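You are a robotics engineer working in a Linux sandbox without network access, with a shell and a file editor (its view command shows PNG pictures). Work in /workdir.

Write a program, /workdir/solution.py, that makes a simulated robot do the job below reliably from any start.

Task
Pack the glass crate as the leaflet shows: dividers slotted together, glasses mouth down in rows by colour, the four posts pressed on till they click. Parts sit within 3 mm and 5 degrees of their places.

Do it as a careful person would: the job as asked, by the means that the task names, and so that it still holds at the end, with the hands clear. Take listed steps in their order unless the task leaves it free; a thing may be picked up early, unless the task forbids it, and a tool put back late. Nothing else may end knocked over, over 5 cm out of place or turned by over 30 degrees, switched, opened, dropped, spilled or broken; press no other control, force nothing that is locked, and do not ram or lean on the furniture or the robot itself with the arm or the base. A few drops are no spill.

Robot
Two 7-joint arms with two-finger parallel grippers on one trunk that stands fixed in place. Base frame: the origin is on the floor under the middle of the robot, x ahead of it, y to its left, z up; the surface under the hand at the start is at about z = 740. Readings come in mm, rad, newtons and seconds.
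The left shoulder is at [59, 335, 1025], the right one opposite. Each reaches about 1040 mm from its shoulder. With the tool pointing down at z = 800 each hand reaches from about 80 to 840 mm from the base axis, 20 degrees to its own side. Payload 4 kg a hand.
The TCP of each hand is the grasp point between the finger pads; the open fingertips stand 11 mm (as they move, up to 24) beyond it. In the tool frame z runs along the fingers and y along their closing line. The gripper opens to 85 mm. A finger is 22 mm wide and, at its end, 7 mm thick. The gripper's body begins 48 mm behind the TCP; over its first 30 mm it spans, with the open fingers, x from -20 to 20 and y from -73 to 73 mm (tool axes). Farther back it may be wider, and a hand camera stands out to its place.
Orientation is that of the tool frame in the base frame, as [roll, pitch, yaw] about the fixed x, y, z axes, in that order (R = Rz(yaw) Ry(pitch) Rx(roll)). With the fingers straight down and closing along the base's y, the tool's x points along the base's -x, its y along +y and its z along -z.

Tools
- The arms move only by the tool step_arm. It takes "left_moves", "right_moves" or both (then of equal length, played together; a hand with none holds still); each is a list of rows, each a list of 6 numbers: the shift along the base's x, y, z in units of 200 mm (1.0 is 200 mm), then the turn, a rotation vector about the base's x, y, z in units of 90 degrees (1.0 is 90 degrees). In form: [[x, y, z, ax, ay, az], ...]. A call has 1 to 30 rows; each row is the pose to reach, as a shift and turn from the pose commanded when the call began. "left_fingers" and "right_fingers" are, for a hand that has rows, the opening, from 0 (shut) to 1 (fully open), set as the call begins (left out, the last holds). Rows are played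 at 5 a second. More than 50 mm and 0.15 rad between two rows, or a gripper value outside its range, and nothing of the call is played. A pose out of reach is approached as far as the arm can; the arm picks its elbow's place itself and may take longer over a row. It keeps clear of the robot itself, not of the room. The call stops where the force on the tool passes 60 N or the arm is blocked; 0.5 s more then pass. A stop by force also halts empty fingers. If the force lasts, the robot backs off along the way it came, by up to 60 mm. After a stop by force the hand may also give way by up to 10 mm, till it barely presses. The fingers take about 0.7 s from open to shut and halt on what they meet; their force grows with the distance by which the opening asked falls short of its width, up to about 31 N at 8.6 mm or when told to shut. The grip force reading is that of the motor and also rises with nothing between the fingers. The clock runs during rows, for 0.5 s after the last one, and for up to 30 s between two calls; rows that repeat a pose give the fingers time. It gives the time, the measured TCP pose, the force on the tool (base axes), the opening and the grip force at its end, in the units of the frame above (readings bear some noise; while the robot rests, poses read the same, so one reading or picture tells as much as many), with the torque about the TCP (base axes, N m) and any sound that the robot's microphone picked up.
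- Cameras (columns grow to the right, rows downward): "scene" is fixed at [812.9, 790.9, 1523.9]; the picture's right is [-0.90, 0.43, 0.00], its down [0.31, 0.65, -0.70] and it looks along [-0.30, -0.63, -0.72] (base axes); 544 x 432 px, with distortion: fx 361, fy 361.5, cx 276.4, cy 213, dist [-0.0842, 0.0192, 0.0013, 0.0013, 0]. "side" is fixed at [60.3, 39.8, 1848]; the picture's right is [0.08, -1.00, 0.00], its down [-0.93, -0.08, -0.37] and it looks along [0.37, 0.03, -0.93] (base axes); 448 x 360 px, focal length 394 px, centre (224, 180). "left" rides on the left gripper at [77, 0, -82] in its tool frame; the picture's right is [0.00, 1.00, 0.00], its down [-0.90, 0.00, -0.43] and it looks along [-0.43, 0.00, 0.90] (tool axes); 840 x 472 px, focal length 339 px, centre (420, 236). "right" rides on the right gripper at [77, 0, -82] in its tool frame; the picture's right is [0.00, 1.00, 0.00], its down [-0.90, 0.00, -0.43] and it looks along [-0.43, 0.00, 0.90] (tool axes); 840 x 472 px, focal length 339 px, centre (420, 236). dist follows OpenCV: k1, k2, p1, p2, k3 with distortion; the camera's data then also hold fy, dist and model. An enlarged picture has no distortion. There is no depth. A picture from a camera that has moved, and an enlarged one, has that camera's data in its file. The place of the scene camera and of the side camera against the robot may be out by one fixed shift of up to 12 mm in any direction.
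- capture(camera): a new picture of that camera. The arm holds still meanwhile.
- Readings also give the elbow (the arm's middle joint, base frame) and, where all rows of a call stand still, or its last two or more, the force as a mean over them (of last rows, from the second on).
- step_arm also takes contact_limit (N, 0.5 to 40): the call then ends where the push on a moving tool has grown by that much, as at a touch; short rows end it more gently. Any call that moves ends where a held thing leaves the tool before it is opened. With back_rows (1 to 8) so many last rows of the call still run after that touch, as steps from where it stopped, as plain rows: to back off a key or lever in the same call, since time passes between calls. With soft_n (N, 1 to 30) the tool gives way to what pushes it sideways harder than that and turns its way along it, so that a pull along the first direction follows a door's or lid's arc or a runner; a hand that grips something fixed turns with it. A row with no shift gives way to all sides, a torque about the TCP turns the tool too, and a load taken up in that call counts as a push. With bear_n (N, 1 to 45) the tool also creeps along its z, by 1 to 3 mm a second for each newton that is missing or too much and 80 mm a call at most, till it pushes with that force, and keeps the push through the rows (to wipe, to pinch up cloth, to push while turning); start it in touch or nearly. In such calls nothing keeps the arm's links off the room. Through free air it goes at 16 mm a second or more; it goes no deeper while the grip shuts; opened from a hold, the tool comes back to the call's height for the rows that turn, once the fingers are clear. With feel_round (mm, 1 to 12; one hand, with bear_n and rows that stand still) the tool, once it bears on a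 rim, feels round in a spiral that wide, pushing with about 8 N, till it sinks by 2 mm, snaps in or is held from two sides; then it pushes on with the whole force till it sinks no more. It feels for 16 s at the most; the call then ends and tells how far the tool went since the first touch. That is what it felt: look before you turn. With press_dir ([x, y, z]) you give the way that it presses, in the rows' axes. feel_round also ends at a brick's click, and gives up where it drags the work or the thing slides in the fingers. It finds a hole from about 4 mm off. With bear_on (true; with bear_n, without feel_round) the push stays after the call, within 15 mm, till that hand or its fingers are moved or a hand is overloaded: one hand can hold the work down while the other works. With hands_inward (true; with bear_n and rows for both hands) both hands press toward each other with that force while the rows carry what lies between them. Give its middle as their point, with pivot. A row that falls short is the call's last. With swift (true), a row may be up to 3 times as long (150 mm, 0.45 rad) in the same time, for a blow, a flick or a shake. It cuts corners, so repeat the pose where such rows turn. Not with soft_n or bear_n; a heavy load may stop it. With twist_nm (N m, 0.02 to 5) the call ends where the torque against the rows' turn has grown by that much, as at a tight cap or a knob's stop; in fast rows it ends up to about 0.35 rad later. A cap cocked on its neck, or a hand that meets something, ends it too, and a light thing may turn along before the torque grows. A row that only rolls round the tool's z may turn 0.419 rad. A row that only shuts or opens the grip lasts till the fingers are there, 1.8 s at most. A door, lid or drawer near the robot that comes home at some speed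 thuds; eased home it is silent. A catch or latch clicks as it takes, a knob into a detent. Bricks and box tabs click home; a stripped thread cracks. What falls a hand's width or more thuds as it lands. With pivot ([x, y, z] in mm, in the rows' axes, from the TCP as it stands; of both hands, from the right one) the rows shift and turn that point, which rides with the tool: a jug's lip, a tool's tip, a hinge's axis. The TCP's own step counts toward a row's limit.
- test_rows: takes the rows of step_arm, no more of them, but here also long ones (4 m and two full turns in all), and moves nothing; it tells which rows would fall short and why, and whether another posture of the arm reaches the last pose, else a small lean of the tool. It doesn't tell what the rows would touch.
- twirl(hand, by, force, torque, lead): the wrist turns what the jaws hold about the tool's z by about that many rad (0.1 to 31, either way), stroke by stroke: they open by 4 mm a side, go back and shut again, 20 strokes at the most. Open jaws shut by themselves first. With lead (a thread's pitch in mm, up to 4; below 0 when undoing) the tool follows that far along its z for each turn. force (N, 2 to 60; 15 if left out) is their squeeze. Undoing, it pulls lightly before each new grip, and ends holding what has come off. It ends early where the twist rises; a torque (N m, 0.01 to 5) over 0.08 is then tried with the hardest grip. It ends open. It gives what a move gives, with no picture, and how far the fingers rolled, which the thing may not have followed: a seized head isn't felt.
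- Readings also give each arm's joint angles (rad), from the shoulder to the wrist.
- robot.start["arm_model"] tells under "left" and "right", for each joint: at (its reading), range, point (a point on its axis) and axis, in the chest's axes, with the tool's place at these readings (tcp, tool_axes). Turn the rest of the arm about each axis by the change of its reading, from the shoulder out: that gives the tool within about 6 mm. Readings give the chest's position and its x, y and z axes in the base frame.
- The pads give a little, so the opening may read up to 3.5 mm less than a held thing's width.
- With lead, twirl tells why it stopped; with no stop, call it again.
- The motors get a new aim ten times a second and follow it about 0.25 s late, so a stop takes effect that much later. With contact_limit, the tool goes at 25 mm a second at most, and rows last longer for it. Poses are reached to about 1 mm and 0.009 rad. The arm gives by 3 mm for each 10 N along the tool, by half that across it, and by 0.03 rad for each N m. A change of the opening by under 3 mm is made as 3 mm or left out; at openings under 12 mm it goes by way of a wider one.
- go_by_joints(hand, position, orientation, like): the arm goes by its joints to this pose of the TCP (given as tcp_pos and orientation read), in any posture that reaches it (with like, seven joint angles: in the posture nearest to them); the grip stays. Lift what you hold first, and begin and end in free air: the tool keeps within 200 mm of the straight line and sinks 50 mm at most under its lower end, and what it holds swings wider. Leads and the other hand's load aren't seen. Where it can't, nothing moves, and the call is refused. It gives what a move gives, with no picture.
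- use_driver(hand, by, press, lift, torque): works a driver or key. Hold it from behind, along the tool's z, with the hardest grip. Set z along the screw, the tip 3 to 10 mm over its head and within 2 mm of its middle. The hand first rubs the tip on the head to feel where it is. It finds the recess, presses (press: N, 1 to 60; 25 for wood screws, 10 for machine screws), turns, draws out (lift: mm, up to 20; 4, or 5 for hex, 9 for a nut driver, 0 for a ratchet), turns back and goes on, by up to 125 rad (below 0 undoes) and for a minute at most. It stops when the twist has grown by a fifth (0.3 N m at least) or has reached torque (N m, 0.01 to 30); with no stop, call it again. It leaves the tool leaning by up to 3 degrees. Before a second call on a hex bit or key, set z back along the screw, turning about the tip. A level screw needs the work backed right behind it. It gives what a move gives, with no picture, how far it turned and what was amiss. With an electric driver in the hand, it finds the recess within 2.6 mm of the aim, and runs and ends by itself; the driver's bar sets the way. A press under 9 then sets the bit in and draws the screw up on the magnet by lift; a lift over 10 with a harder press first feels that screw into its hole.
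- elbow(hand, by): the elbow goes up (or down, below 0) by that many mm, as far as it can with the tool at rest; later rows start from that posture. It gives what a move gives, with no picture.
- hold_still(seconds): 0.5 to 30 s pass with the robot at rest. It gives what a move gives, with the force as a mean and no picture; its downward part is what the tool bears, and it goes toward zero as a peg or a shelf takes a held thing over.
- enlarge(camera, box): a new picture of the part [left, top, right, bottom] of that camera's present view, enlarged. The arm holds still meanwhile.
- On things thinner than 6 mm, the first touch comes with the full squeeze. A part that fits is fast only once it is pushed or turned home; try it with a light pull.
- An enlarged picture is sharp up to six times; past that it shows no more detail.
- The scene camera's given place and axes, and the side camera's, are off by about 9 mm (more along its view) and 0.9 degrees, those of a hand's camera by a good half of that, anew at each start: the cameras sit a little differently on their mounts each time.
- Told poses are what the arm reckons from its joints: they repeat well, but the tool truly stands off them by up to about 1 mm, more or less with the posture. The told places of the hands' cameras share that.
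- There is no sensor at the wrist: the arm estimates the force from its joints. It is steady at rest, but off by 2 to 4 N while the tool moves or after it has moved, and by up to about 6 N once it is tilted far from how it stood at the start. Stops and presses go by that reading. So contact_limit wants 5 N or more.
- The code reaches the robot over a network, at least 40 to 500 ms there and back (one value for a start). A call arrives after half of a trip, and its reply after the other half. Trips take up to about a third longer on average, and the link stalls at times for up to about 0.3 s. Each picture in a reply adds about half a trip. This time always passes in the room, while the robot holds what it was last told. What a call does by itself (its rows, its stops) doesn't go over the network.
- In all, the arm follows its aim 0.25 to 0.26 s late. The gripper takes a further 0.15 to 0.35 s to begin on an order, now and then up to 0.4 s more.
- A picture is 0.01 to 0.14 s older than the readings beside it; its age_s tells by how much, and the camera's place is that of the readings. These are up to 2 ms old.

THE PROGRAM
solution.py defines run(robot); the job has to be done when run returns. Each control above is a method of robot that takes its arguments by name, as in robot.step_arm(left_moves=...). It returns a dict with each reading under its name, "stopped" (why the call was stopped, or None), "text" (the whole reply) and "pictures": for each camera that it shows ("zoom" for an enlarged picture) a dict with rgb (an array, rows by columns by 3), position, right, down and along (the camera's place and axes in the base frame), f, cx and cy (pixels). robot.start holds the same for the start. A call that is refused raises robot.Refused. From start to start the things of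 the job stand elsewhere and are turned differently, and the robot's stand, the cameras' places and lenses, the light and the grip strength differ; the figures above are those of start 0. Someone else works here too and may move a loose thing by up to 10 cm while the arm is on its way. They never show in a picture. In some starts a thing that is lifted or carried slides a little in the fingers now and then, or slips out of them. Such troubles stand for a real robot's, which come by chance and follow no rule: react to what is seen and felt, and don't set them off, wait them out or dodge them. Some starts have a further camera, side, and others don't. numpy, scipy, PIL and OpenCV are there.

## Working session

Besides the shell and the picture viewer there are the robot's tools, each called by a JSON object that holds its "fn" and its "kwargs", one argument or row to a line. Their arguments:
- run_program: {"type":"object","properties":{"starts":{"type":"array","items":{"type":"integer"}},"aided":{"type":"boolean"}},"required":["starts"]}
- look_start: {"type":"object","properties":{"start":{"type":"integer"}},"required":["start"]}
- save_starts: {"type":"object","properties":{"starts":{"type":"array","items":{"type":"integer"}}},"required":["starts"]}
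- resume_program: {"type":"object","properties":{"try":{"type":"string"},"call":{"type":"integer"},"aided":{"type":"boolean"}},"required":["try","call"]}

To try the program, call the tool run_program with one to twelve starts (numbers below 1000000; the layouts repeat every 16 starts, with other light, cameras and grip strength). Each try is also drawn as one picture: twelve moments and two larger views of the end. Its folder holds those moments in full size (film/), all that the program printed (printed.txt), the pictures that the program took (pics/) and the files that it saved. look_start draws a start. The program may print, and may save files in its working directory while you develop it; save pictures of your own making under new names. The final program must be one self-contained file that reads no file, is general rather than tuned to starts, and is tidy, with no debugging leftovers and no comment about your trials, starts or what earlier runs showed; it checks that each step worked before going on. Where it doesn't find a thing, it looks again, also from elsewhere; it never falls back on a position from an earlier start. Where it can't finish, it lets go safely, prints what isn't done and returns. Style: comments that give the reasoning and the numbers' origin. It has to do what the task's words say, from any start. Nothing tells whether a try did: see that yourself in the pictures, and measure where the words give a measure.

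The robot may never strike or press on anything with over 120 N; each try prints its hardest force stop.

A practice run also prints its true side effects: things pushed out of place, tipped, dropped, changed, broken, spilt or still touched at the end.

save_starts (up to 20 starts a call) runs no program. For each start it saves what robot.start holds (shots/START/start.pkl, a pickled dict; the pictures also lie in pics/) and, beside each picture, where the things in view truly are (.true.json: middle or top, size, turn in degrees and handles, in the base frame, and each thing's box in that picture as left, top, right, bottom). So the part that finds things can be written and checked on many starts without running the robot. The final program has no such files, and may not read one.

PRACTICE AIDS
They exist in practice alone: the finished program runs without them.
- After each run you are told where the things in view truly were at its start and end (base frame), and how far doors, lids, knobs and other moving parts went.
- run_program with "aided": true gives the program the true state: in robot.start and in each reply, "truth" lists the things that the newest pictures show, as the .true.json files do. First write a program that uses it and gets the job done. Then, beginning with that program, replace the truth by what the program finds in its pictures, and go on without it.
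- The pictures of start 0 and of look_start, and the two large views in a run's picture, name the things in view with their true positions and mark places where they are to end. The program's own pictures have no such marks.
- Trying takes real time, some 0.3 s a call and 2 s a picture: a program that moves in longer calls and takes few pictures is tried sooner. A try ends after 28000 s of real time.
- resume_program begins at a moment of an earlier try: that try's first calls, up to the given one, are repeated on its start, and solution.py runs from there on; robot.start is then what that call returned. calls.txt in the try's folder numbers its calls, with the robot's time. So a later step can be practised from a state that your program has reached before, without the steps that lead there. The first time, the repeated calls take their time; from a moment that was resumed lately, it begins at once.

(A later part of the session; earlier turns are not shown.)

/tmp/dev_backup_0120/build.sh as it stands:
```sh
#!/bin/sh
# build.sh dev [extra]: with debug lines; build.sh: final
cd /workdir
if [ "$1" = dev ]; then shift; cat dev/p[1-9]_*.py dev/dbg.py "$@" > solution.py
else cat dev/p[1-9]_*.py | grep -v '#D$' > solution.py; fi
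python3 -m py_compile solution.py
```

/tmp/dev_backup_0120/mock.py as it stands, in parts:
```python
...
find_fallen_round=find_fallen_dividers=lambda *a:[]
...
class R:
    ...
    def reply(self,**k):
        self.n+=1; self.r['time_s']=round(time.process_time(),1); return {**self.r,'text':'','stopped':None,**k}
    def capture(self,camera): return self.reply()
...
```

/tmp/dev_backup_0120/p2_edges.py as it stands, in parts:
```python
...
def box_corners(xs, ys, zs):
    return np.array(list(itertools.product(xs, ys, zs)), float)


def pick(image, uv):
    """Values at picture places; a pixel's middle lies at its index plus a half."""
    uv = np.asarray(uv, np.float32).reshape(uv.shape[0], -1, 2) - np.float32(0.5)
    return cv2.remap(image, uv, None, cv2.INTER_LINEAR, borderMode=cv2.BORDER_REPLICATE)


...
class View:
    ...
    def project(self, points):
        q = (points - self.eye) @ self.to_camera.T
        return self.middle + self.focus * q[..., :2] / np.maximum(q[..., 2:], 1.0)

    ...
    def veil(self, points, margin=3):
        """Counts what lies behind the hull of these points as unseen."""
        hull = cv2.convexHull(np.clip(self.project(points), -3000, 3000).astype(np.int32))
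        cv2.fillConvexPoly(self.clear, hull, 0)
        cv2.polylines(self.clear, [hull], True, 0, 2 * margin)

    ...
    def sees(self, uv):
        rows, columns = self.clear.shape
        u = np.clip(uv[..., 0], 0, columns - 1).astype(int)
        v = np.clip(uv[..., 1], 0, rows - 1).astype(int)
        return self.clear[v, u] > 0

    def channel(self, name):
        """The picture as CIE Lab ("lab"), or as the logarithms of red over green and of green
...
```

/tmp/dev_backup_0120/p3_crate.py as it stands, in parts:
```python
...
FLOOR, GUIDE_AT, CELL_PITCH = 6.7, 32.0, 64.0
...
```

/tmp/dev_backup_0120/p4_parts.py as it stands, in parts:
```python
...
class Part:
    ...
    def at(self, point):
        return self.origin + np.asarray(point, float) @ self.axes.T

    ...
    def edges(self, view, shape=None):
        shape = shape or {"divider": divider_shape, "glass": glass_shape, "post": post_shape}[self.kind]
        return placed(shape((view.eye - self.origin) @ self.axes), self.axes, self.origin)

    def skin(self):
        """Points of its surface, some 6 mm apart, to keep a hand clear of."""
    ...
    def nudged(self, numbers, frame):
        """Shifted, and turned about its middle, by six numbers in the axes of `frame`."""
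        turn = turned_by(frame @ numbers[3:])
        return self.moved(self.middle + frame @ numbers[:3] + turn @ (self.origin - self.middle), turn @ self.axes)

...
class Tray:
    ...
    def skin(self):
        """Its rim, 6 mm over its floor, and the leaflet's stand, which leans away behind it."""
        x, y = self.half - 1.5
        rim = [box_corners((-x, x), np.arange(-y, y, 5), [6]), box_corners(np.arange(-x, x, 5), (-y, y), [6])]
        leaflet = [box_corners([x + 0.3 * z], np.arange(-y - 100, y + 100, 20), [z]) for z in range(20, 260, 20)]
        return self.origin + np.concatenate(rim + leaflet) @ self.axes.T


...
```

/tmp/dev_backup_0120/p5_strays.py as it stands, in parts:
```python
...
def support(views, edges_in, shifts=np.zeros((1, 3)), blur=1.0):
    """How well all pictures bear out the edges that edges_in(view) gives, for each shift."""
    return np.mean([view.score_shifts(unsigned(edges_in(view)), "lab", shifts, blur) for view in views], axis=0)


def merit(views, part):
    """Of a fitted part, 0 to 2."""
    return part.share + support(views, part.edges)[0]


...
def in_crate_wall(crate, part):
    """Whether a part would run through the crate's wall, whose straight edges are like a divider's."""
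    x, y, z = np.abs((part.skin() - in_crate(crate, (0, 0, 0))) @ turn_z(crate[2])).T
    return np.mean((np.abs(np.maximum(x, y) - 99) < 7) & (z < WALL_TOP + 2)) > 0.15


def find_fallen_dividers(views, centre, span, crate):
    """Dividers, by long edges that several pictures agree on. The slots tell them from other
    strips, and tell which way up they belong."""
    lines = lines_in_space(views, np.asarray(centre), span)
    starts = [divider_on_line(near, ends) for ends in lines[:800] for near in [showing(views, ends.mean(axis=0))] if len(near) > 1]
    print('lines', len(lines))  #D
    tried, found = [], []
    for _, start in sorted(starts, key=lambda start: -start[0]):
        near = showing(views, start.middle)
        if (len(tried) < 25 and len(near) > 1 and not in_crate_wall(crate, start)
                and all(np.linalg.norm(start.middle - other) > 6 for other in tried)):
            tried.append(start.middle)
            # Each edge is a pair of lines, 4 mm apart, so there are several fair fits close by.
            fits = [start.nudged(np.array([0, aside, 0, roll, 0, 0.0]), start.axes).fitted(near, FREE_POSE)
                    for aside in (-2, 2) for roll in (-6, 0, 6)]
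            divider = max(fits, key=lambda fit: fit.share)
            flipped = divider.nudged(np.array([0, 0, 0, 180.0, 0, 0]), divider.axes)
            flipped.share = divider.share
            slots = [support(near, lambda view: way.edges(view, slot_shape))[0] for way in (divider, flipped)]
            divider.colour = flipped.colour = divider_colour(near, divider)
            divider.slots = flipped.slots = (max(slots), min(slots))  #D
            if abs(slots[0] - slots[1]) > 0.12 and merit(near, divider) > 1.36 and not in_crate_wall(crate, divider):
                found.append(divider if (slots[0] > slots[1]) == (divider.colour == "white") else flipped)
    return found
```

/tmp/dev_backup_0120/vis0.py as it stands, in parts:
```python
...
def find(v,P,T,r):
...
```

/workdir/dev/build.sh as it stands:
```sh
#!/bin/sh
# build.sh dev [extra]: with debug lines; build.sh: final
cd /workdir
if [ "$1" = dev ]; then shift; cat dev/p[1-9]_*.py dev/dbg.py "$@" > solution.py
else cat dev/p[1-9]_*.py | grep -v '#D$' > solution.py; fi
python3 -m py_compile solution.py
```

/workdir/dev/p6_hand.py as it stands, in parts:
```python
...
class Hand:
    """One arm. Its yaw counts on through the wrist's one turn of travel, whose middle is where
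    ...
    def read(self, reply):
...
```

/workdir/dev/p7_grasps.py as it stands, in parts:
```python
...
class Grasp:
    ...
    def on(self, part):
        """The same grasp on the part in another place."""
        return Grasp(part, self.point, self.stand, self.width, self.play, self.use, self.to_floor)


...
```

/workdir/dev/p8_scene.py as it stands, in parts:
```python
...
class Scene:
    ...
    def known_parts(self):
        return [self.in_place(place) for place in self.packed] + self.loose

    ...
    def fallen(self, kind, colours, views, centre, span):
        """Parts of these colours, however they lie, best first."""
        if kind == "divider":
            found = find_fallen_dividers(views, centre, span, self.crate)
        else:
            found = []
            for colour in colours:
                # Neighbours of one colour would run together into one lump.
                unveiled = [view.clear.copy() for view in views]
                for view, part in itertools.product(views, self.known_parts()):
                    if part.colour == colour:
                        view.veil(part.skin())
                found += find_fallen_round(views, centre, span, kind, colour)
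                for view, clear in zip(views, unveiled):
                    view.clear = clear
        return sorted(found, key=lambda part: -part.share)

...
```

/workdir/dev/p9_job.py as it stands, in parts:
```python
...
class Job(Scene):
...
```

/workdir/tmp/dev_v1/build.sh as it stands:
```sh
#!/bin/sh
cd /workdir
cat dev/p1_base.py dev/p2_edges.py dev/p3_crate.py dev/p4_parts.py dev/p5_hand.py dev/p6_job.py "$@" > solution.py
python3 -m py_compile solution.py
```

```bash
cd /workdir && python3 - <<'E'
def sub(f,a,b):
    s=open(f).read(); assert s.count(a)==1,(f,s.count(a),a); open(f,'w').write(s.replace(a,b))
F='dev/p5_strays.py'
s=open(F).read()
a=s.index('            flipped = divider.nudged(np.array([0, 0, 0, 180.0, 0, 0]), divider.axes)')
s=s[:a]+'''            if merit(near, divider) > 1.36 and not in_crate_wall(crate, divider):
                found += as_true_divider(near, divider)
    return found


'''
s=s.replace('''def find_fallen_dividers(views, centre, span, crate):
    """Dividers, by long edges that several pictures agree on. The slots tell them from other
    strips, and tell which way up they belong."""
''','''def plain_shares(views, divider):
    """How much of the face, but for its slots, is of each of the dividers' colours."""
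    xs = np.arange(-88, 89, 8)
    face = divider.at(box_corners(xs[np.abs(np.abs(xs) - GUIDE_AT) > 4], [0], (7, 18, 29)))
    white, black = [], []
    for view in views:
        uv = view.project(face)
        uv = uv[view.sees(uv)]
        if len(uv):
            light = pick(view.channel("lab"), uv)[:, 0, 0] / np.median(view.channel("lab")[view.clear > 0, 0])
            grey = np.linalg.norm(pick(view.channel("hue"), uv)[:, 0], axis=1) < 9
            white, black = white + list(grey & (light > 1.05)), black + list(grey & (light < 0.85))
    return {"white": np.mean(white or [0]), "black": np.mean(black or [0])}


def as_true_divider(views, strip):
    """A fitted strip as a list of one divider, or of none. A divider is plain white or black, and
    its slots tell which way up it belongs; one that stands on an edge has fallen straight down."""
    plain = plain_shares(views, strip)
    colour = max(plain, key=plain.get)
    ways = sorted((strip, strip.nudged(np.array([0, 0, 0, 180.0, 0, 0]), strip.axes)), key=lambda way: way.lean)
    slots = [support(views, lambda view: way.edges(view, slot_shape))[0] for way in ways]
    lead = (slots[0] - slots[1]) * (1 if colour == "white" else -1)
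    standing = ways[0].lean < 45
    divider = ways[int(lead < (-0.3 if standing else 0.0))]
    divider.colour, divider.share = colour, strip.share
    divider.slots = (plain[colour], lead)  #D
    sure = abs(lead) > 0.12 or (standing and strip.share > 0.83 and merit(views, strip) > 1.5)
    return [divider] if sure and plain[colour] > 0.7 else []


def find_fallen_dividers(views, centre, span, crate):
    """Dividers, by long edges that several pictures agree on."""
''')
open(F,'w').write(s)
E
time ALL=1 python3 dev/t_fall.py divider > tmp/fall_div.txt; tail -1 tmp/fall_div.txt; grep -v '\*[wb] ' tmp/fall_div.txt | cut -c1-170; echo; grep 'X' tmp/fall_div.txt | cut -c1-200
```

```text
57 of 82 found, 8 with false
2 014_start0 w033_view black div [550.0, 209.0, 791.0] tilt 17 n3 4s |Xw 8mm 24° 0.89/0.80 |Xw 12mm 36° 0.88/0.69
3 014_start0 w036_surv black div [550.0, 209.0, 791.0] tilt 17 n3 4s
9 014_start1 w033_view black div [475.0, 102.0, 769.0] tilt 7 n3 4s
15 014_start2 w047_view black div [651.0, 313.0, 768.0] tilt 1 n3 3s
16 014_start2 w050_surv black div [651.0, 313.0, 768.0] tilt 1 n2 3s
17 014_start2 w057_surv black div [558.0, 351.0, 772.0] tilt 8 n3 2s
22 014_start3 w033_surv black div [640.0, 319.0, 758.0] tilt 90 n2 2s
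29 015_start10 w040_view black div [515.0, 400.0, 768.0] tilt 1 n3 3s
30 015_start10 w043_surv black div [515.0, 400.0, 768.0] tilt 1 n3 2s
47 015_start4 w017_surv white div [491.0, 247.0, 776.0] tilt 94 n3 4s
48 015_start4 w024_surv white div [495.0, 253.0, 775.0] tilt 95 n3 4s |Xb 8mm 28° 0.85/0.71
50 015_start4 w031_view white div [494.0, 256.0, 775.0] tilt 93 n3 5s
54 015_start4 w061_surv white div [465.0, 104.0, 787.0] tilt 15 n2 4s
64 015_start6 w017_surv white div [446.0, 142.0, 767.0] tilt 6 n3 5s
66 015_start6 w034_surv white div [406.0, 164.0, 755.0] tilt 90 n3 4s
67 015_start6 w044_surv white div [441.0, 169.0, 769.0] tilt 2 n3 4s
68 015_start6 w085_view black div [544.0, 243.0, 768.0] tilt 1 n3 4s
70 015_start6 w088_surv black div [544.0, 243.0, 768.0] tilt 1 n3 4s
77 015_start6 w145_view white div [441.0, 169.0, 769.0] tilt 2 n3 2s
81 015_start7 w045_surv black div [615.0, 116.0, 786.0] tilt 8 n2 3s
83 015_start7 w052_surv black div [617.0, 124.0, 788.0] tilt 9 n2 4s
92 015_start8 w017_surv white div [651.0, 180.0, 752.0] tilt 90 n2 4s
107 013_start0 w023_arou black div [499.0, 41.0, 771.0] tilt 93 n3 6s
112 013_start1 w019_arou black div [478.0, 230.0, 766.0] tilt 0 n3 5s
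113 013_start1 w023_arou black div [537.0, 248.0, 773.0] tilt 4 n3 6s
57 of 82 found, 8 with false

2 014_start0 w033_view black div [550.0, 209.0, 791.0] tilt 17 n3 4s |Xw 8mm 24° 0.89/0.80 |Xw 12mm 36° 0.88/0.69
10 014_start1 w036_surv black div [475.0, 102.0, 769.0] tilt 7 n2 3s |*b 1mm -0° 0.96/0.59 |*Xw 230mm 21° 0.83/0.54
48 015_start4 w024_surv white div [495.0, 253.0, 775.0] tilt 95 n3 4s |Xb 8mm 28° 0.85/0.71
52 015_start4 w058_view white div [465.0, 104.0, 787.0] tilt 15 n3 5s |*w 0mm -1° 0.91/0.74 |*Xw 31mm 9° 0.76/0.61
62 015_start5 w017_surv white div [418.0, 330.0, 758.0] tilt 110 n3 4s |*w 1mm -5° 0.95/0.78 |Xw 16mm 15° 0.73/0.69
82 015_start7 w049_view black div [617.0, 124.0, 788.0] tilt 9 n3 5s |*b 1mm -0° 0.95/0.72 |Xw 8mm 27° 0.86/0.78
96 015_start9 w017_surv white div [454.0, 291.0, 762.0] tilt 90 n3 4s |*w 1mm -0° 0.98/0.91 |Xw 23mm 0° 0.84/0.70
129 013_start4 w015_arou white div [515.0, 255.0, 775.0] tilt 93 n3 5s |*w 0mm -1° 0.97/0.88 |Xw 6mm 22° 0.86/0.71
real	3m4.136s
user	5m59.531s
sys	0m1.877s
```

```bash
cd /workdir && sed -i 's/black + list(grey \& (light < 0.85))/black + list(light < 0.85)/' dev/p5_strays.py && grep -n "light < 0.85" dev/p5_strays.py && ALL=1 python3 dev/t_fall.py divider > tmp/fall_div.txt; tail -1 tmp/fall_div.txt; grep -v '\*[wb] ' tmp/fall_div.txt | cut -c1-170; echo; grep 'X' tmp/fall_div.txt | cut -c1-200
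```

```text
146:            white, black = white + list(grey & (light > 1.05)), black + list(light < 0.85)
66 of 82 found, 16 with false
3 014_start0 w036_surv black div [550.0, 209.0, 791.0] tilt 17 n3 4s
16 014_start2 w050_surv black div [651.0, 313.0, 768.0] tilt 1 n2 3s |*Xb 9mm 1° 0.91/0.67
17 014_start2 w057_surv black div [558.0, 351.0, 772.0] tilt 8 n3 2s
22 014_start3 w033_surv black div [640.0, 319.0, 758.0] tilt 90 n2 2s
47 015_start4 w017_surv white div [491.0, 247.0, 776.0] tilt 94 n3 4s |Xb 13mm 42° 0.87/0.73
48 015_start4 w024_surv white div [495.0, 253.0, 775.0] tilt 95 n3 4s |Xb 31mm 39° 0.86/0.65 |Xb 8mm 28° 0.85/0.71
50 015_start4 w031_view white div [494.0, 256.0, 775.0] tilt 93 n3 5s
54 015_start4 w061_surv white div [465.0, 104.0, 787.0] tilt 15 n2 4s |Xb 17mm 46° 0.92/0.76 |Xb 5mm 15° 0.86/0.56 |Xb 46mm 47° 0.79/0.67
64 015_start6 w017_surv white div [446.0, 142.0, 767.0] tilt 6 n3 5s
66 015_start6 w034_surv white div [406.0, 164.0, 755.0] tilt 90 n3 4s
67 015_start6 w044_surv white div [441.0, 169.0, 769.0] tilt 2 n3 5s
77 015_start6 w145_view white div [441.0, 169.0, 769.0] tilt 2 n3 2s
81 015_start7 w045_surv black div [615.0, 116.0, 786.0] tilt 8 n2 4s
83 015_start7 w052_surv black div [617.0, 124.0, 788.0] tilt 9 n2 4s
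92 015_start8 w017_surv white div [651.0, 180.0, 752.0] tilt 90 n2 4s |Xb 14mm 44° 0.93/0.78 |Xb 23mm 40° 0.91/0.72
107 013_start0 w023_arou black div [499.0, 41.0, 771.0] tilt 93 n3 6s
66 of 82 found, 16 with false

2 014_start0 w033_view black div [550.0, 209.0, 791.0] tilt 17 n3 4s |*b 1mm 0° 0.92/0.70 |Xw 8mm 24° 0.89/0.80 |Xw 12mm 36° 0.88/0.69
10 014_start1 w036_surv black div [475.0, 102.0, 769.0] tilt 7 n2 3s |*b 1mm -0° 0.96/0.59 |*Xw 230mm 21° 0.83/0.54
16 014_start2 w050_surv black div [651.0, 313.0, 768.0] tilt 1 n2 3s |*Xb 9mm 1° 0.91/0.67
47 015_start4 w017_surv white div [491.0, 247.0, 776.0] tilt 94 n3 4s |Xb 13mm 42° 0.87/0.73
48 015_start4 w024_surv white div [495.0, 253.0, 775.0] tilt 95 n3 4s |Xb 31mm 39° 0.86/0.65 |Xb 8mm 28° 0.85/0.71
51 015_start4 w034_surv white div [507.0, 309.0, 768.0] tilt 90 n3 4s |*w 1mm 3° 0.95/0.71 |Xb 18mm 46° 0.83/0.72
52 015_start4 w058_view white div [465.0, 104.0, 787.0] tilt 15 n3 6s |*w 0mm -1° 0.91/0.74 |*Xw 31mm 9° 0.76/0.61
54 015_start4 w061_surv white div [465.0, 104.0, 787.0] tilt 15 n2 4s |Xb 17mm 46° 0.92/0.76 |Xb 5mm 15° 0.86/0.56 |Xb 46mm 47° 0.79/0.67
55 015_start4 w061_surv white div [496.0, 271.0, 772.0] tilt 94 n3 4s |*w 1mm -0° 0.98/0.72 |Xb 17mm 46° 0.92/0.76 |Xb 5mm 15° 0.86/0.56 |Xb 46mm 47° 0.79/0.67
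58 015_start4 w071_surv black div [628.0, 345.0, 757.0] tilt 112 n2 4s |*b 1mm 1° 0.94/0.64 |Xb 28mm 39° 0.88/0.67 |Xb 15mm 44° 0.86/0.76
62 015_start5 w017_surv white div [418.0, 330.0, 758.0] tilt 110 n3 5s |*w 1mm -5° 0.95/0.78 |Xw 16mm 15° 0.73/0.69
63 015_start6 w014_view white div [446.0, 142.0, 767.0] tilt 6 n3 5s |Xb 9mm 1° 0.85/0.75 |*w 1mm 0° 0.75/0.74
82 015_start7 w049_view black div [617.0, 124.0, 788.0] tilt 9 n3 6s |*b 1mm -0° 0.95/0.72 |Xw 8mm 27° 0.86/0.78
92 015_start8 w017_surv white div [651.0, 180.0, 752.0] tilt 90 n2 4s |Xb 14mm 44° 0.93/0.78 |Xb 23mm 40° 0.91/0.72
96 015_start9 w017_surv white div [454.0, 291.0, 762.0] tilt 90 n3 5s |*w 1mm -0° 0.98/0.91 |Xw 23mm 0° 0.84/0.70
129 013_start4 w015_arou white div [515.0, 255.0, 775.0] tilt 93 n3 5s |*w 0mm -1° 0.97/0.88 |Xw 6mm 22° 0.86/0.71
```

```bash
cd /workdir && python3 - <<'E'
def sub(f,a,b):
    s=open(f).read(); assert s.count(a)==1,(f,s.count(a),a); open(f,'w').write(s.replace(a,b))
F='dev/p5_strays.py'
sub(F,'''                found += as_true_divider(near, divider)
    return found
''','''                found += as_true_divider(near, divider)
    return [divider for _, divider in sorted(found, key=lambda find: -find[0])]
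''')
sub(F,'''    """A fitted strip as a list of one divider, or of none. A divider is plain white or black, and
    its slots tell which way up it belongs; one that stands on an edge has fallen straight down."""''',
'''    """A list of the one (worth, divider) that a fitted strip is, or of none. A divider is plain white or
    black, and its slots tell which way up it belongs; one that stands on an edge has likely not turned over."""''')
sub(F,'''    return [divider] if sure and plain[colour] > 0.7 else []''','''    return [(merit(views, strip) + plain[colour], divider)] if sure and plain[colour] > 0.7 else []''')
sub(F,'''    """Dividers, by long edges that several pictures agree on."""''','''    """Dividers, best first, by long edges that several pictures agree on."""''')
S='dev/p8_scene.py'
sub(S,'''        if kind == "divider":
            found = find_fallen_dividers(views, centre, span, self.crate)
        else:
            found = []
            for colour in colours:
                # Neighbours of one colour would run together into one lump.
                unveiled = [view.clear.copy() for view in views]
                for view, part in itertools.product(views, self.known_parts()):
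                    if part.colour == colour:
                        view.veil(part.skin())
                found += find_fallen_round(views, centre, span, kind, colour)
                for view, clear in zip(views, unveiled):
                    view.clear = clear
''','''        if kind == "divider":
            return find_fallen_dividers(views, centre, span, self.crate)
        found = []
        for colour in colours:
            # Neighbours of one colour would run together into one lump.
            unveiled = [view.clear.copy() for view in views]
            for view, part in itertools.product(views, self.known_parts()):
                if part.colour == colour:
                    view.veil(part.skin())
            found += find_fallen_round(views, centre, span, kind, colour)
            for view, clear in zip(views, unveiled):
                view.clear = clear
''')
E
sh dev/build.sh dev && sed -n 1,200p dev/mock.py | head -90
```

```text
# smoke test: a robot that does as told, with stored pictures.  mock.py seed failprob [stray]
import sys,pickle,glob,os,copy
os.makedirs('/workdir/tmp/mock',exist_ok=True); os.chdir('/workdir/tmp/mock')
exec(open('/workdir/dev/lib.py').read())
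M,C=pickle.load(open('/workdir/tmp/mounts.pkl','rb')); s=3
VL=views(s,'left',('survey',),M); VR=views(s,'right',('survey',),M); T=truth(s)
exec(open('/workdir/solution.py').read())
c=[t for t in T if 'crate' in t['name']][0]; CR=np.array([*c['centre'][:2],wrapped(c['yaw'],90),740.])
fit_crate=lambda v,g,span=6:(g.copy(),0.9); search_crate=lambda *a:CR.copy(); mount_by_crate=lambda v,m,c:(m,c,.9)
mount_by_fingers=lambda v:(np.zeros(6),.9); fit_peg=lambda v,c,k:(in_crate(c,k),.9)
label_redness=lambda v,c:40.*(abs(c[2]-CR[2]-270)<1)
rng=np.random.default_rng(int(sys.argv[1]) if sys.argv[1:] else 0); P=float(sys.argv[2]) if sys.argv[2:] else 0
TR=Tray(VL,*AREA['left']); Tray=lambda *a:TR
ALL={'glass':find_glasses(VR,*AREA['right']),'post':find_posts(VL,*AREA['left'],TR.floor_at),'divider':find_dividers(VL,TR.origin,190,bearing(TR.axes[:,1])+np.arange(-4.,4.1),TR.floor_at)}
if sys.argv[3:]:
    d=ALL['divider'][0]; d.axes=d.axes@turn_z(rng.uniform(-8,8))@turned_by([90,0,0]); d.origin+=[0,0,2]
    g=ALL['glass'][0]; g.axes=OVERTURNED; g.origin[2]+=66
    g=ALL['glass'][1]; g.axes=axes_about(heading(rng.uniform(0,360))); g.origin=g.origin+25*UP-33*g.axes[:,2]
def _f(k):
    def f(*a,**kw):
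        out=[]
        for p in ALL[k]:
            if not any(np.linalg.norm(v.middle-p.middle)<15 for v in JOB.vacated): q=p.moved(p.origin); q.share=p.share; out.append(q)
        return out
    return f
find_glasses,find_dividers,find_posts=_f('glass'),_f('divider'),_f('post')
find_fallen_round=find_fallen_dividers=lambda *a:[]
def _wrap(f):
    def g(view,part,*a):
        f(view,part,*a); p=part.moved(part.origin); p.share=.9; return p
    return g
seen_closely,seen_in_hand,seen_in_place,seen_in_air=map(_wrap,(seen_closely,seen_in_hand,seen_in_place,seen_in_air))
_init=Job.__init__
def _i(self,robot):
    global JOB; JOB=self; _init(self,robot)
Job.__init__=_i
class R:
    class Refused(Exception): pass
    def __init__(self):
        self.start=pickle.load(open(f'/workdir/shots/{s}/start.pkl','rb')); self.r=dict(self.start); self.n=0
    def reply(self,**k):
        self.n+=1; self.r['time_s']=round(time.process_time(),1); return {**self.r,'text':'','stopped':None,**k}
    def capture(self,camera): return self.reply()
    def go_by_joints(self,hand,position,orientation,like):
        self.r[hand+'_tcp_pos']=position; self.r[hand+'_orientation']=orientation; self.r[hand+'_joint angles']=like; return self.reply()
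    def step_arm(self,**k):
        h='left' if 'left_moves' in k else 'right'; rows=np.array(k[h+'_moves']); assert 1<=len(rows)<=30
        full=np.r_[np.zeros((1,6)),rows]; Rr=Rotation.from_rotvec(full[:,3:]*90,degrees=True)
        assert np.linalg.norm(np.diff(full[:,:3],axis=0),axis=1).max()*200<=50 and (Rr[1:]*Rr[:-1].inv()).magnitude().max()<=.15
        self.r[h+'_tcp_pos']=list(self.r[h+'_tcp_pos']+rows[-1,:3]*200)
        self.r[h+'_orientation']=list((Rr[-1]*Rotation.from_euler('xyz',self.r[h+'_orientation'])).as_euler('xyz'))
        if h+'_fingers' in k:
            f=sys._getframe()
            while f and 'grasp' not in f.f_locals: f=f.f_back
            self.r[h+'_width']=k[h+'_fingers']*85 or (f.f_locals['grasp'].width if f else 0)
        if rng.random()<P/3: self.r[h+'_width']=0.
        if rng.random()<P: return self.reply(stopped='blocked')
        return self.reply(text='heard: snap' if k.get('contact_limit',0)>15 and rng.random()>10*P else '')
r=R(); run(r); _print=__builtins__.print; _print('calls',r.n,time.process_time())
```

```bash
cd /workdir && python3 - <<'E'
s=open('dev/mock.py').read()
s=s.replace("for v in JOB.vacated)","for v in TAKEN)")
s=s.replace("_init=Job.__init__","TAKEN=[]\n_co=Hand.close_on\ndef _c(self,grasp):\n    _co(self,grasp); TAKEN.append(grasp.part)\nHand.close_on=_c\n_init=Job.__init__")
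s=s.replace("    def capture(self,camera)","    def elbow(self,hand,by): return self.reply()\n    def capture(self,camera)")
s=s.replace("seen_closely,seen_in_hand,seen_in_place,seen_in_air=map","_gc=glass_colour; glass_colour=lambda *a:None\nseen_closely,seen_in_hand,seen_in_place,seen_in_air=map")
open('dev/mock.py','w').write(s)
E
(timeout 500 python3 dev/mock.py 1 0 stray 2>&1 | tail -5; grep -c . tmp/mock/log.txt; grep "Setback\|packed\|Giving" tmp/mock/log.txt | head)
```

```text
calls 529 54.997214036
252
The crate is packed.
```

```bash
cd /workdir && sh dev/build.sh dev dev/exp7.py
```

```text
(no output)
```

{"fn": "run_program", "kwargs": {
  "starts": [4,6,7,10,11,12,13,15],
  "aided": true
}}

```text
start 4: the program ran to its end; ended at 1454 s after 659 calls; force stops 0; side effects: none; picture: runs/016_start4/film.png
truly, at the start (base frame, mm): glass crate middle [501.0, 82.0, 768.0], turned 4.0 degrees; white divider middle [572.0, 376.0, 766.0], turned -96.0 degrees; black divider middle [681.0, 363.0, 766.0], turned -96.0 degrees; white divider middle [517.0, 382.0, 766.0], turned -96.0 degrees; black divider middle [626.0, 369.0, 766.0], turned -96.0 degrees; green glass middle [465.0, -128.0, 781.0], turned -86.0 degrees; green glass middle [611.0, -389.0, 773.0], turned 5.0 degrees; green glass middle [762.0, -250.0, 773.0], turned 152.0 degrees; orange glass middle [478.0, -304.0, 781.0], turned -86.0 degrees; orange glass middle [565.0, -121.0, 781.0], turned -86.0 degrees; orange glass middle [754.0, -147.0, 773.0], turned -161.0 degrees; blue glass middle [471.0, -216.0, 781.0], turned -86.0 degrees; blue glass middle [571.0, -209.0, 781.0], turned -86.0 degrees; blue glass middle [678.0, -289.0, 781.0], turned -86.0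 degrees; stacking post middle [437.0, 497.0, 759.0], turned -176.0 degrees; stacking post middle [451.0, 420.0, 768.0], turned -96.0 degrees
truly, at the end (base frame, mm): glass crate middle [501.0, 82.0, 768.0], turned 4.0 degrees; white divider middle [469.0, 79.0, 765.0], turned 94.0 degrees; black divider middle [500.0, 113.0, 765.0], turned -176.0 degrees; white divider middle [534.0, 83.0, 765.0], turned -86.0 degrees; black divider middle [504.0, 49.0, 765.0], turned -176.0 degrees; green glass middle [561.0, 150.0, 780.0], turned 94.0 degrees; green glass middle [433.0, 141.0, 780.0], turned 54.0 degrees; green glass middle [497.0, 145.0, 780.0], turned -39.0 degrees; orange glass middle [478.0, -304.0, 781.0], turned -86.0 degrees; orange glass middle [566.0, -121.0, 781.0], turned -85.0 degrees; orange glass middle [754.0, -147.0, 773.0], turned -161.0 degrees; blue glass middle [471.0, -216.0, 781.0], turned -86.0 degrees; blue glass middle [571.0, -209.0, 781.0], turned -86.0 degrees; blue glass middle [678.0, -289.0, 781.0], turned -86.0 degrees; stacking post middle [437.0, 497.0, 759.0], turned -176.0 degrees; stacking post middle [402.0, -31.0, 808.0], turned -129.0 degrees

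start 6: the program ran to its end; ended at 1080 s after 495 calls; force stops 0; side effects: gc post1 on the floor; picture: runs/016_start6/film.png
truly, at the start (base frame, mm): glass crate middle [435.0, -60.0, 768.0], turned -93.0 degrees; white divider middle [451.0, 294.0, 766.0], turned -90.0 degrees; black divider middle [561.0, 293.0, 766.0], turned -90.0 degrees; white divider middle [396.0, 294.0, 766.0], turned -90.0 degrees; black divider middle [506.0, 294.0, 766.0], turned -90.0 degrees; green glass middle [323.0, -246.0, 781.0], turned 69.0 degrees; green glass middle [434.0, -438.0, 781.0], turned -96.0 degrees; green glass middle [566.0, -355.0, 781.0], turned -167.0 degrees; orange glass middle [357.0, -433.0, 781.0], turned 160.0 degrees; orange glass middle [455.0, -278.0, 781.0], turned 179.0 degrees; orange glass middle [551.0, -273.0, 781.0], turned -96.0 degrees; blue glass middle [344.0, -341.0, 781.0], turned -96.0 degrees; blue glass middle [466.0, -360.0, 781.0], turned -97.0 degrees; blue glass middle [549.0, -438.0, 781.0], turned -86.0 degrees; stacking post middle [347.0, 410.0, 759.0], turned -99.0 degrees; stacking post middle [327.0, 325.0, 768.0], turned -90.0 degrees
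truly, at the end (base frame, mm): glass crate middle [435.0, -60.0, 768.0], turned -93.0 degrees; white divider middle [437.0, -28.0, 765.0], turned 177.0 degrees; black divider middle [468.0, -62.0, 765.0], turned -93.0 degrees; white divider middle [434.0, -92.0, 765.0], turned 177.0 degrees; black divider middle [404.0, -59.0, 765.0], turned -93.0 degrees; green glass middle [499.0, -64.0, 780.0], turned 31.0 degrees; green glass middle [496.0, -128.0, 780.0], turned 98.0 degrees; green glass middle [503.0, 0.0, 780.0], turned -125.0 degrees; orange glass middle [357.0, -433.0, 781.0], turned 160.0 degrees; orange glass middle [455.0, -277.0, 781.0], turned 178.0 degrees; orange glass middle [551.0, -273.0, 781.0], turned -96.0 degrees; blue glass middle [341.0, -342.0, 781.0], turned -96.0 degrees; blue glass middle [596.0, -69.0, 773.0], turned 50.0 degrees; blue glass middle [549.0, -438.0, 781.0], turned -86.0 degrees; stacking post middle [347.0, 410.0, 759.0], turned -99.0 degrees; stacking post middle [706.0, 558.0, 20.0], turned 111.0 degrees

start 7: the program ran to its end; ended at 1524 s after 659 calls; force stops 0; side effects: none; picture: runs/016_start7/film.png
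truly, at the start (base frame, mm): glass crate middle [613.0, 84.0, 768.0], turned 175.0 degrees; white divider middle [605.0, 375.0, 766.0], turned -90.0 degrees; black divider middle [715.0, 375.0, 766.0], turned -90.0 degrees; white divider middle [550.0, 375.0, 766.0], turned -90.0 degrees; black divider middle [660.0, 375.0, 766.0], turned -90.0 degrees; green glass middle [477.0, -165.0, 781.0], turned -84.0 degrees; green glass middle [596.0, -329.0, 781.0], turned -84.0 degrees; green glass middle [663.0, -228.0, 781.0], turned -135.0 degrees; orange glass middle [512.0, -325.0, 781.0], turned 170.0 degrees; orange glass middle [576.0, -154.0, 781.0], turned -84.0 degrees; orange glass middle [676.0, -143.0, 781.0], turned -84.0 degrees; blue glass middle [487.0, -252.0, 781.0], turned -84.0 degrees; blue glass middle [586.0, -241.0, 781.0], turned -84.0 degrees; blue glass middle [850.0, -238.0, 773.0], turned -19.0 degrees; stacking post middle [474.0, 443.0, 759.0], turned 134.0 degrees; stacking post middle [452.0, 406.0, 759.0], turned 25.0 degrees
truly, at the end (base frame, mm): glass crate middle [612.0, 84.0, 768.0], turned 175.0 degrees; white divider middle [645.0, 81.0, 765.0], turned 85.0 degrees; black divider middle [715.0, 375.0, 766.0], turned -90.0 degrees; white divider middle [491.0, 91.0, 758.0], turned -95.0 degrees; black divider middle [616.0, 116.0, 765.0], turned 175.0 degrees; green glass middle [671.0, 15.0, 780.0], turned -48.0 degrees; green glass middle [543.0, 26.0, 780.0], turned 87.0 degrees; green glass middle [607.0, 21.0, 780.0], turned -83.0 degrees; orange glass middle [512.0, -325.0, 781.0], turned 170.0 degrees; orange glass middle [576.0, -154.0, 781.0], turned -84.0 degrees; orange glass middle [477.0, -165.0, 781.0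], turned -110.0 degrees; blue glass middle [487.0, -252.0, 781.0], turned -84.0 degrees; blue glass middle [586.0, -241.0, 781.0], turned -84.0 degrees; blue glass middle [850.0, -238.0, 773.0], turned -19.0 degrees; stacking post middle [727.0, 181.0, 808.0], turned -9.0 degrees; stacking post middle [452.0, 406.0, 759.0], turned 25.0 degrees

start 10: the program ran to its end; ended at 1264 s after 625 calls; force stops 0; side effects: none; picture: runs/016_start10/film.png
truly, at the start (base frame, mm): glass crate middle [419.0, 109.0, 768.0], turned -84.0 degrees; white divider middle [476.0, 473.0, 766.0], turned -93.0 degrees; black divider middle [585.0, 468.0, 766.0], turned -93.0 degrees; white divider middle [421.0, 475.0, 766.0], turned -93.0 degrees; black divider middle [530.0, 470.0, 766.0], turned -93.0 degrees; green glass middle [328.0, -123.0, 781.0], turned -91.0 degrees; green glass middle [452.0, -291.0, 781.0], turned -31.0 degrees; green glass middle [669.0, -210.0, 773.0], turned 171.0 degrees; orange glass middle [350.0, -293.0, 781.0], turned 171.0 degrees; orange glass middle [413.0, -133.0, 781.0], turned -44.0 degrees; orange glass middle [625.0, -120.0, 773.0], turned -96.0 degrees; blue glass middle [327.0, -211.0, 781.0], turned -91.0 degrees; blue glass middle [427.0, -212.0, 781.0], turned -91.0 degrees; blue glass middle [533.0, -262.0, 781.0], turned -92.0 degrees; stacking post middle [319.0, 558.0, 759.0], turned -93.0 degrees; stacking post middle [272.0, 509.0, 751.0], turned 175.0 degrees
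truly, at the end (base frame, mm): glass crate middle [419.0, 110.0, 768.0], turned -85.0 degrees; white divider middle [416.0, 142.0, 765.0], turned -174.0 degrees; black divider middle [451.0, 114.0, 765.0], turned 95.0 degrees; white divider middle [422.0, 78.0, 765.0], turned -174.0 degrees; black divider middle [387.0, 106.0, 765.0], turned 96.0 degrees; green glass middle [489.0, 52.0, 780.0], turned 178.0 degrees; green glass middle [476.0, 179.0, 780.0], turned 19.0 degrees; green glass middle [483.0, 116.0, 780.0], turned -113.0 degrees; orange glass middle [350.0, -293.0, 781.0], turned 171.0 degrees; orange glass middle [413.0, -133.0, 781.0], turned -44.0 degrees; orange glass middle [625.0, -120.0, 773.0], turned -96.0 degrees; blue glass middle [327.0, -211.0, 781.0], turned -91.0 degrees; blue glass middle [427.0, -212.0, 781.0], turned -91.0 degrees; blue glass middle [533.0, -262.0, 781.0], turned -92.0 degrees; stacking post middle [321.0, 558.0, 759.0], turned -7.0 degrees; stacking post middle [272.0, 509.0, 751.0], turned 175.0 degrees

start 11: the program ran to its end; ended at 1008 s after 475 calls; force stops 0; side effects: none; picture: runs/016_start11/film.png
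truly, at the start (base frame, mm): glass crate middle [495.0, 114.0, 768.0], turned -94.0 degrees; white divider middle [506.0, 422.0, 766.0], turned -91.0 degrees; black divider middle [616.0, 420.0, 766.0], turned -91.0 degrees; white divider middle [451.0, 424.0, 766.0], turned -91.0 degrees; black divider middle [561.0, 421.0, 766.0], turned -91.0 degrees; green glass middle [381.0, -116.0, 781.0], turned -95.0 degrees; green glass middle [475.0, -312.0, 781.0], turned 170.0 degrees; green glass middle [580.0, -160.0, 781.0], turned -4.0 degrees; orange glass middle [348.0, -272.0, 781.0], turned -13.0 degrees; orange glass middle [470.0, -115.0, 781.0], turned 133.0 degrees; orange glass middle [712.0, -115.0, 773.0], turned 122.0 degrees; blue glass middle [373.0, -204.0, 781.0], turned -95.0 degrees; blue glass middle [483.0, -205.0, 781.0], turned -62.0 degrees; blue glass middle [587.0, -272.0, 781.0], turned 52.0 degrees; stacking post middle [349.0, 535.0, 759.0], turned -101.0 degrees; stacking post middle [388.0, 432.0, 759.0], turned -69.0 degrees
truly, at the end (base frame, mm): glass crate middle [494.0, 114.0, 768.0], turned -94.0 degrees; white divider middle [492.0, 81.0, 765.0], turned 176.0 degrees; black divider middle [527.0, 111.0, 765.0], turned 86.0 degrees; white divider middle [497.0, 146.0, 765.0], turned -4.0 degrees; black divider middle [463.0, 115.0, 765.0], turned 86.0 degrees; green glass middle [558.0, 109.0, 780.0], turned -85.0 degrees; green glass middle [554.0, 45.0, 780.0], turned -151.0 degrees; green glass middle [564.0, 173.0, 780.0], turned 37.0 degrees; orange glass middle [348.0, -272.0, 781.0], turned -13.0 degrees; orange glass middle [470.0, -112.0, 781.0], turned 135.0 degrees; orange glass middle [712.0, -115.0, 773.0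], turned 122.0 degrees; blue glass middle [373.0, -204.0, 781.0], turned -95.0 degrees; blue glass middle [485.0, -212.0, 781.0], turned -60.0 degrees; blue glass middle [587.0, -272.0, 781.0], turned 52.0 degrees; stacking post middle [351.0, 535.0, 759.0], turned -11.0 degrees; stacking post middle [397.0, 227.0, 808.0], turned 89.0 degrees

start 12: the program ran to its end; ended at 786 s after 374 calls; force stops 0; side effects: none; picture: runs/016_start12/film.png
truly, at the start (base frame, mm): glass crate middle [388.0, -5.0, 768.0], turned -87.0 degrees; white divider middle [414.0, 293.0, 766.0], turned -93.0 degrees; black divider middle [524.0, 287.0, 766.0], turned -93.0 degrees; white divider middle [359.0, 297.0, 766.0], turned -93.0 degrees; black divider middle [469.0, 290.0, 766.0], turned -93.0 degrees; green glass middle [264.0, -233.0, 781.0], turned -86.0 degrees; green glass middle [377.0, -401.0, 781.0], turned -86.0 degrees; green glass middle [455.0, -279.0, 781.0], turned 152.0 degrees; orange glass middle [258.0, -407.0, 781.0], turned 15.0 degrees; orange glass middle [364.0, -226.0, 781.0], turned -86.0 degrees; orange glass middle [643.0, -220.0, 773.0], turned 69.0 degrees; blue glass middle [271.0, -321.0, 781.0], turned -86.0 degrees; blue glass middle [371.0, -313.0, 781.0], turned -86.0 degrees; blue glass middle [459.0, -401.0, 781.0], turned 39.0 degrees; stacking post middle [223.0, 368.0, 751.0], turned 165.0 degrees; stacking post middle [291.0, 331.0, 768.0], turned -93.0 degrees
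truly, at the end (base frame, mm): glass crate middle [389.0, -5.0, 768.0], turned -87.0 degrees; white divider middle [390.0, -37.0, 765.0], turned -177.0 degrees; black divider middle [420.0, -3.0, 765.0], turned -87.0 degrees; white divider middle [387.0, 27.0, 765.0], turned 3.0 degrees; black divider middle [356.0, -6.0, 765.0], turned -87.0 degrees; green glass middle [455.0, -66.0, 780.0], turned 82.0 degrees; green glass middle [452.0, -2.0, 780.0], turned 79.0 degrees; green glass middle [449.0, 62.0, 780.0], turned 173.0 degrees; orange glass middle [258.0, -407.0, 781.0], turned 15.0 degrees; orange glass middle [364.0, -226.0, 781.0], turned -86.0 degrees; orange glass middle [643.0, -220.0, 773.0], turned 69.0 degrees; blue glass middle [271.0, -321.0, 781.0], turned -86.0 degrees; blue glass middle [371.0, -313.0, 781.0], turned -86.0 degrees; blue glass middle [459.0, -401.0, 781.0], turned 39.0 degrees; stacking post middle [223.0, 368.0, 751.0], turned 165.0 degrees; stacking post middle [277.0, 96.0, 808.0], turned -105.0 degrees

start 13: the program ran to its end; ended at 929 s after 505 calls; force stops 0; side effects: none; picture: runs/016_start13/film.png
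truly, at the start (base frame, mm): glass crate middle [534.0, 74.0, 768.0], turned -15.0 degrees; white divider middle [551.0, 413.0, 766.0], turned -96.0 degrees; black divider middle [661.0, 402.0, 766.0], turned -96.0 degrees; white divider middle [497.0, 419.0, 766.0], turned -96.0 degrees; black divider middle [606.0, 408.0, 766.0], turned -96.0 degrees; green glass middle [432.0, -157.0, 781.0], turned -94.0 degrees; green glass middle [521.0, -339.0, 781.0], turned -94.0 degrees; green glass middle [613.0, -246.0, 781.0], turned 172.0 degrees; orange glass middle [450.0, -334.0, 781.0], turned 89.0 degrees; orange glass middle [532.0, -163.0, 781.0], turned -94.0 degrees; orange glass middle [632.0, -170.0, 781.0], turned -94.0 degrees; blue glass middle [427.0, -245.0, 781.0], turned -94.0 degrees; blue glass middle [527.0, -251.0, 781.0], turned -94.0 degrees; blue glass middle [790.0, -193.0, 773.0], turned 48.0 degrees; stacking post middle [369.0, 524.0, 751.0], turned 168.0 degrees; stacking post middle [458.0, 456.0, 759.0], turned 12.0 degrees
truly, at the end (base frame, mm): glass crate middle [534.0, 74.0, 768.0], turned -15.0 degrees; white divider middle [503.0, 83.0, 765.0], turned 75.0 degrees; black divider middle [543.0, 105.0, 765.0], turned 165.0 degrees; white divider middle [566.0, 66.0, 765.0], turned -105.0 degrees; black divider middle [526.0, 43.0, 765.0], turned 165.0 degrees; green glass middle [490.0, 152.0, 780.0], turned -3.0 degrees; green glass middle [613.0, 119.0, 780.0], turned 150.0 degrees; orange glass middle [450.0, -334.0, 781.0], turned 89.0 degrees; orange glass middle [531.0, -162.0, 781.0], turned -94.0 degrees; orange glass middle [520.0, -338.0, 781.0], turned -151.0 degrees; blue glass middle [427.0, -245.0, 781.0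], turned -94.0 degrees; blue glass middle [432.0, -157.0, 781.0], turned -154.0 degrees; blue glass middle [790.0, -193.0, 773.0], turned 48.0 degrees; stacking post middle [369.0, 524.0, 751.0], turned 168.0 degrees; stacking post middle [548.0, 402.0, 759.0], turned 74.0 degrees; stacking post middle [439.0, 378.0, 759.0], turned 126.0 degrees

start 15: the program ran to its end; ended at 968 s after 450 calls; force stops 0; side effects: none; picture: runs/016_start15/film.png
truly, at the start (base frame, mm): glass crate middle [468.0, 22.0, 768.0], turned -88.0 degrees; white divider middle [472.0, 327.0, 766.0], turned -89.0 degrees; black divider middle [582.0, 329.0, 766.0], turned -89.0 degrees; white divider middle [417.0, 327.0, 766.0], turned -89.0 degrees; black divider middle [527.0, 328.0, 766.0], turned -89.0 degrees; green glass middle [322.0, -189.0, 781.0], turned -93.0 degrees; green glass middle [411.0, -371.0, 781.0], turned -93.0 degrees; green glass middle [512.0, -307.0, 781.0], turned -178.0 degrees; orange glass middle [311.0, -365.0, 781.0], turned -93.0 degrees; orange glass middle [422.0, -196.0, 781.0], turned -93.0 degrees; orange glass middle [669.0, -215.0, 773.0], turned 135.0 degrees; blue glass middle [363.0, -266.0, 781.0], turned 159.0 degrees; blue glass middle [438.0, -270.0, 781.0], turned -178.0 degrees; blue glass middle [525.0, -385.0, 781.0], turned -92.0 degrees; stacking post middle [290.0, 472.0, 751.0], turned -164.0 degrees; stacking post middle [335.0, 334.0, 759.0], turned 112.0 degrees
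truly, at the end (base frame, mm): glass crate middle [468.0, 22.0, 768.0], turned -88.0 degrees; white divider middle [470.0, -10.0, 765.0], turned 2.0 degrees; black divider middle [501.0, 23.0, 765.0], turned 92.0 degrees; white divider middle [467.0, 54.0, 765.0], turned -178.0 degrees; black divider middle [436.0, 21.0, 765.0], turned -88.0 degrees; green glass middle [535.0, -40.0, 780.0], turned -62.0 degrees; green glass middle [532.0, 25.0, 780.0], turned -49.0 degrees; green glass middle [530.0, 89.0, 780.0], turned -153.0 degrees; orange glass middle [311.0, -365.0, 781.0], turned -93.0 degrees; orange glass middle [422.0, -196.0, 781.0], turned -93.0 degrees; orange glass middle [669.0, -215.0, 773.0], turned 135.0 degrees; blue glass middle [363.0, -266.0, 781.0], turned 159.0 degrees; blue glass middle [438.0, -270.0, 781.0], turned -178.0 degrees; blue glass middle [525.0, -385.0, 781.0], turned -92.0 degrees; stacking post middle [358.0, 125.0, 808.0], turned -102.0 degrees; stacking post middle [332.0, 341.0, 759.0], turned 27.0 degrees
```

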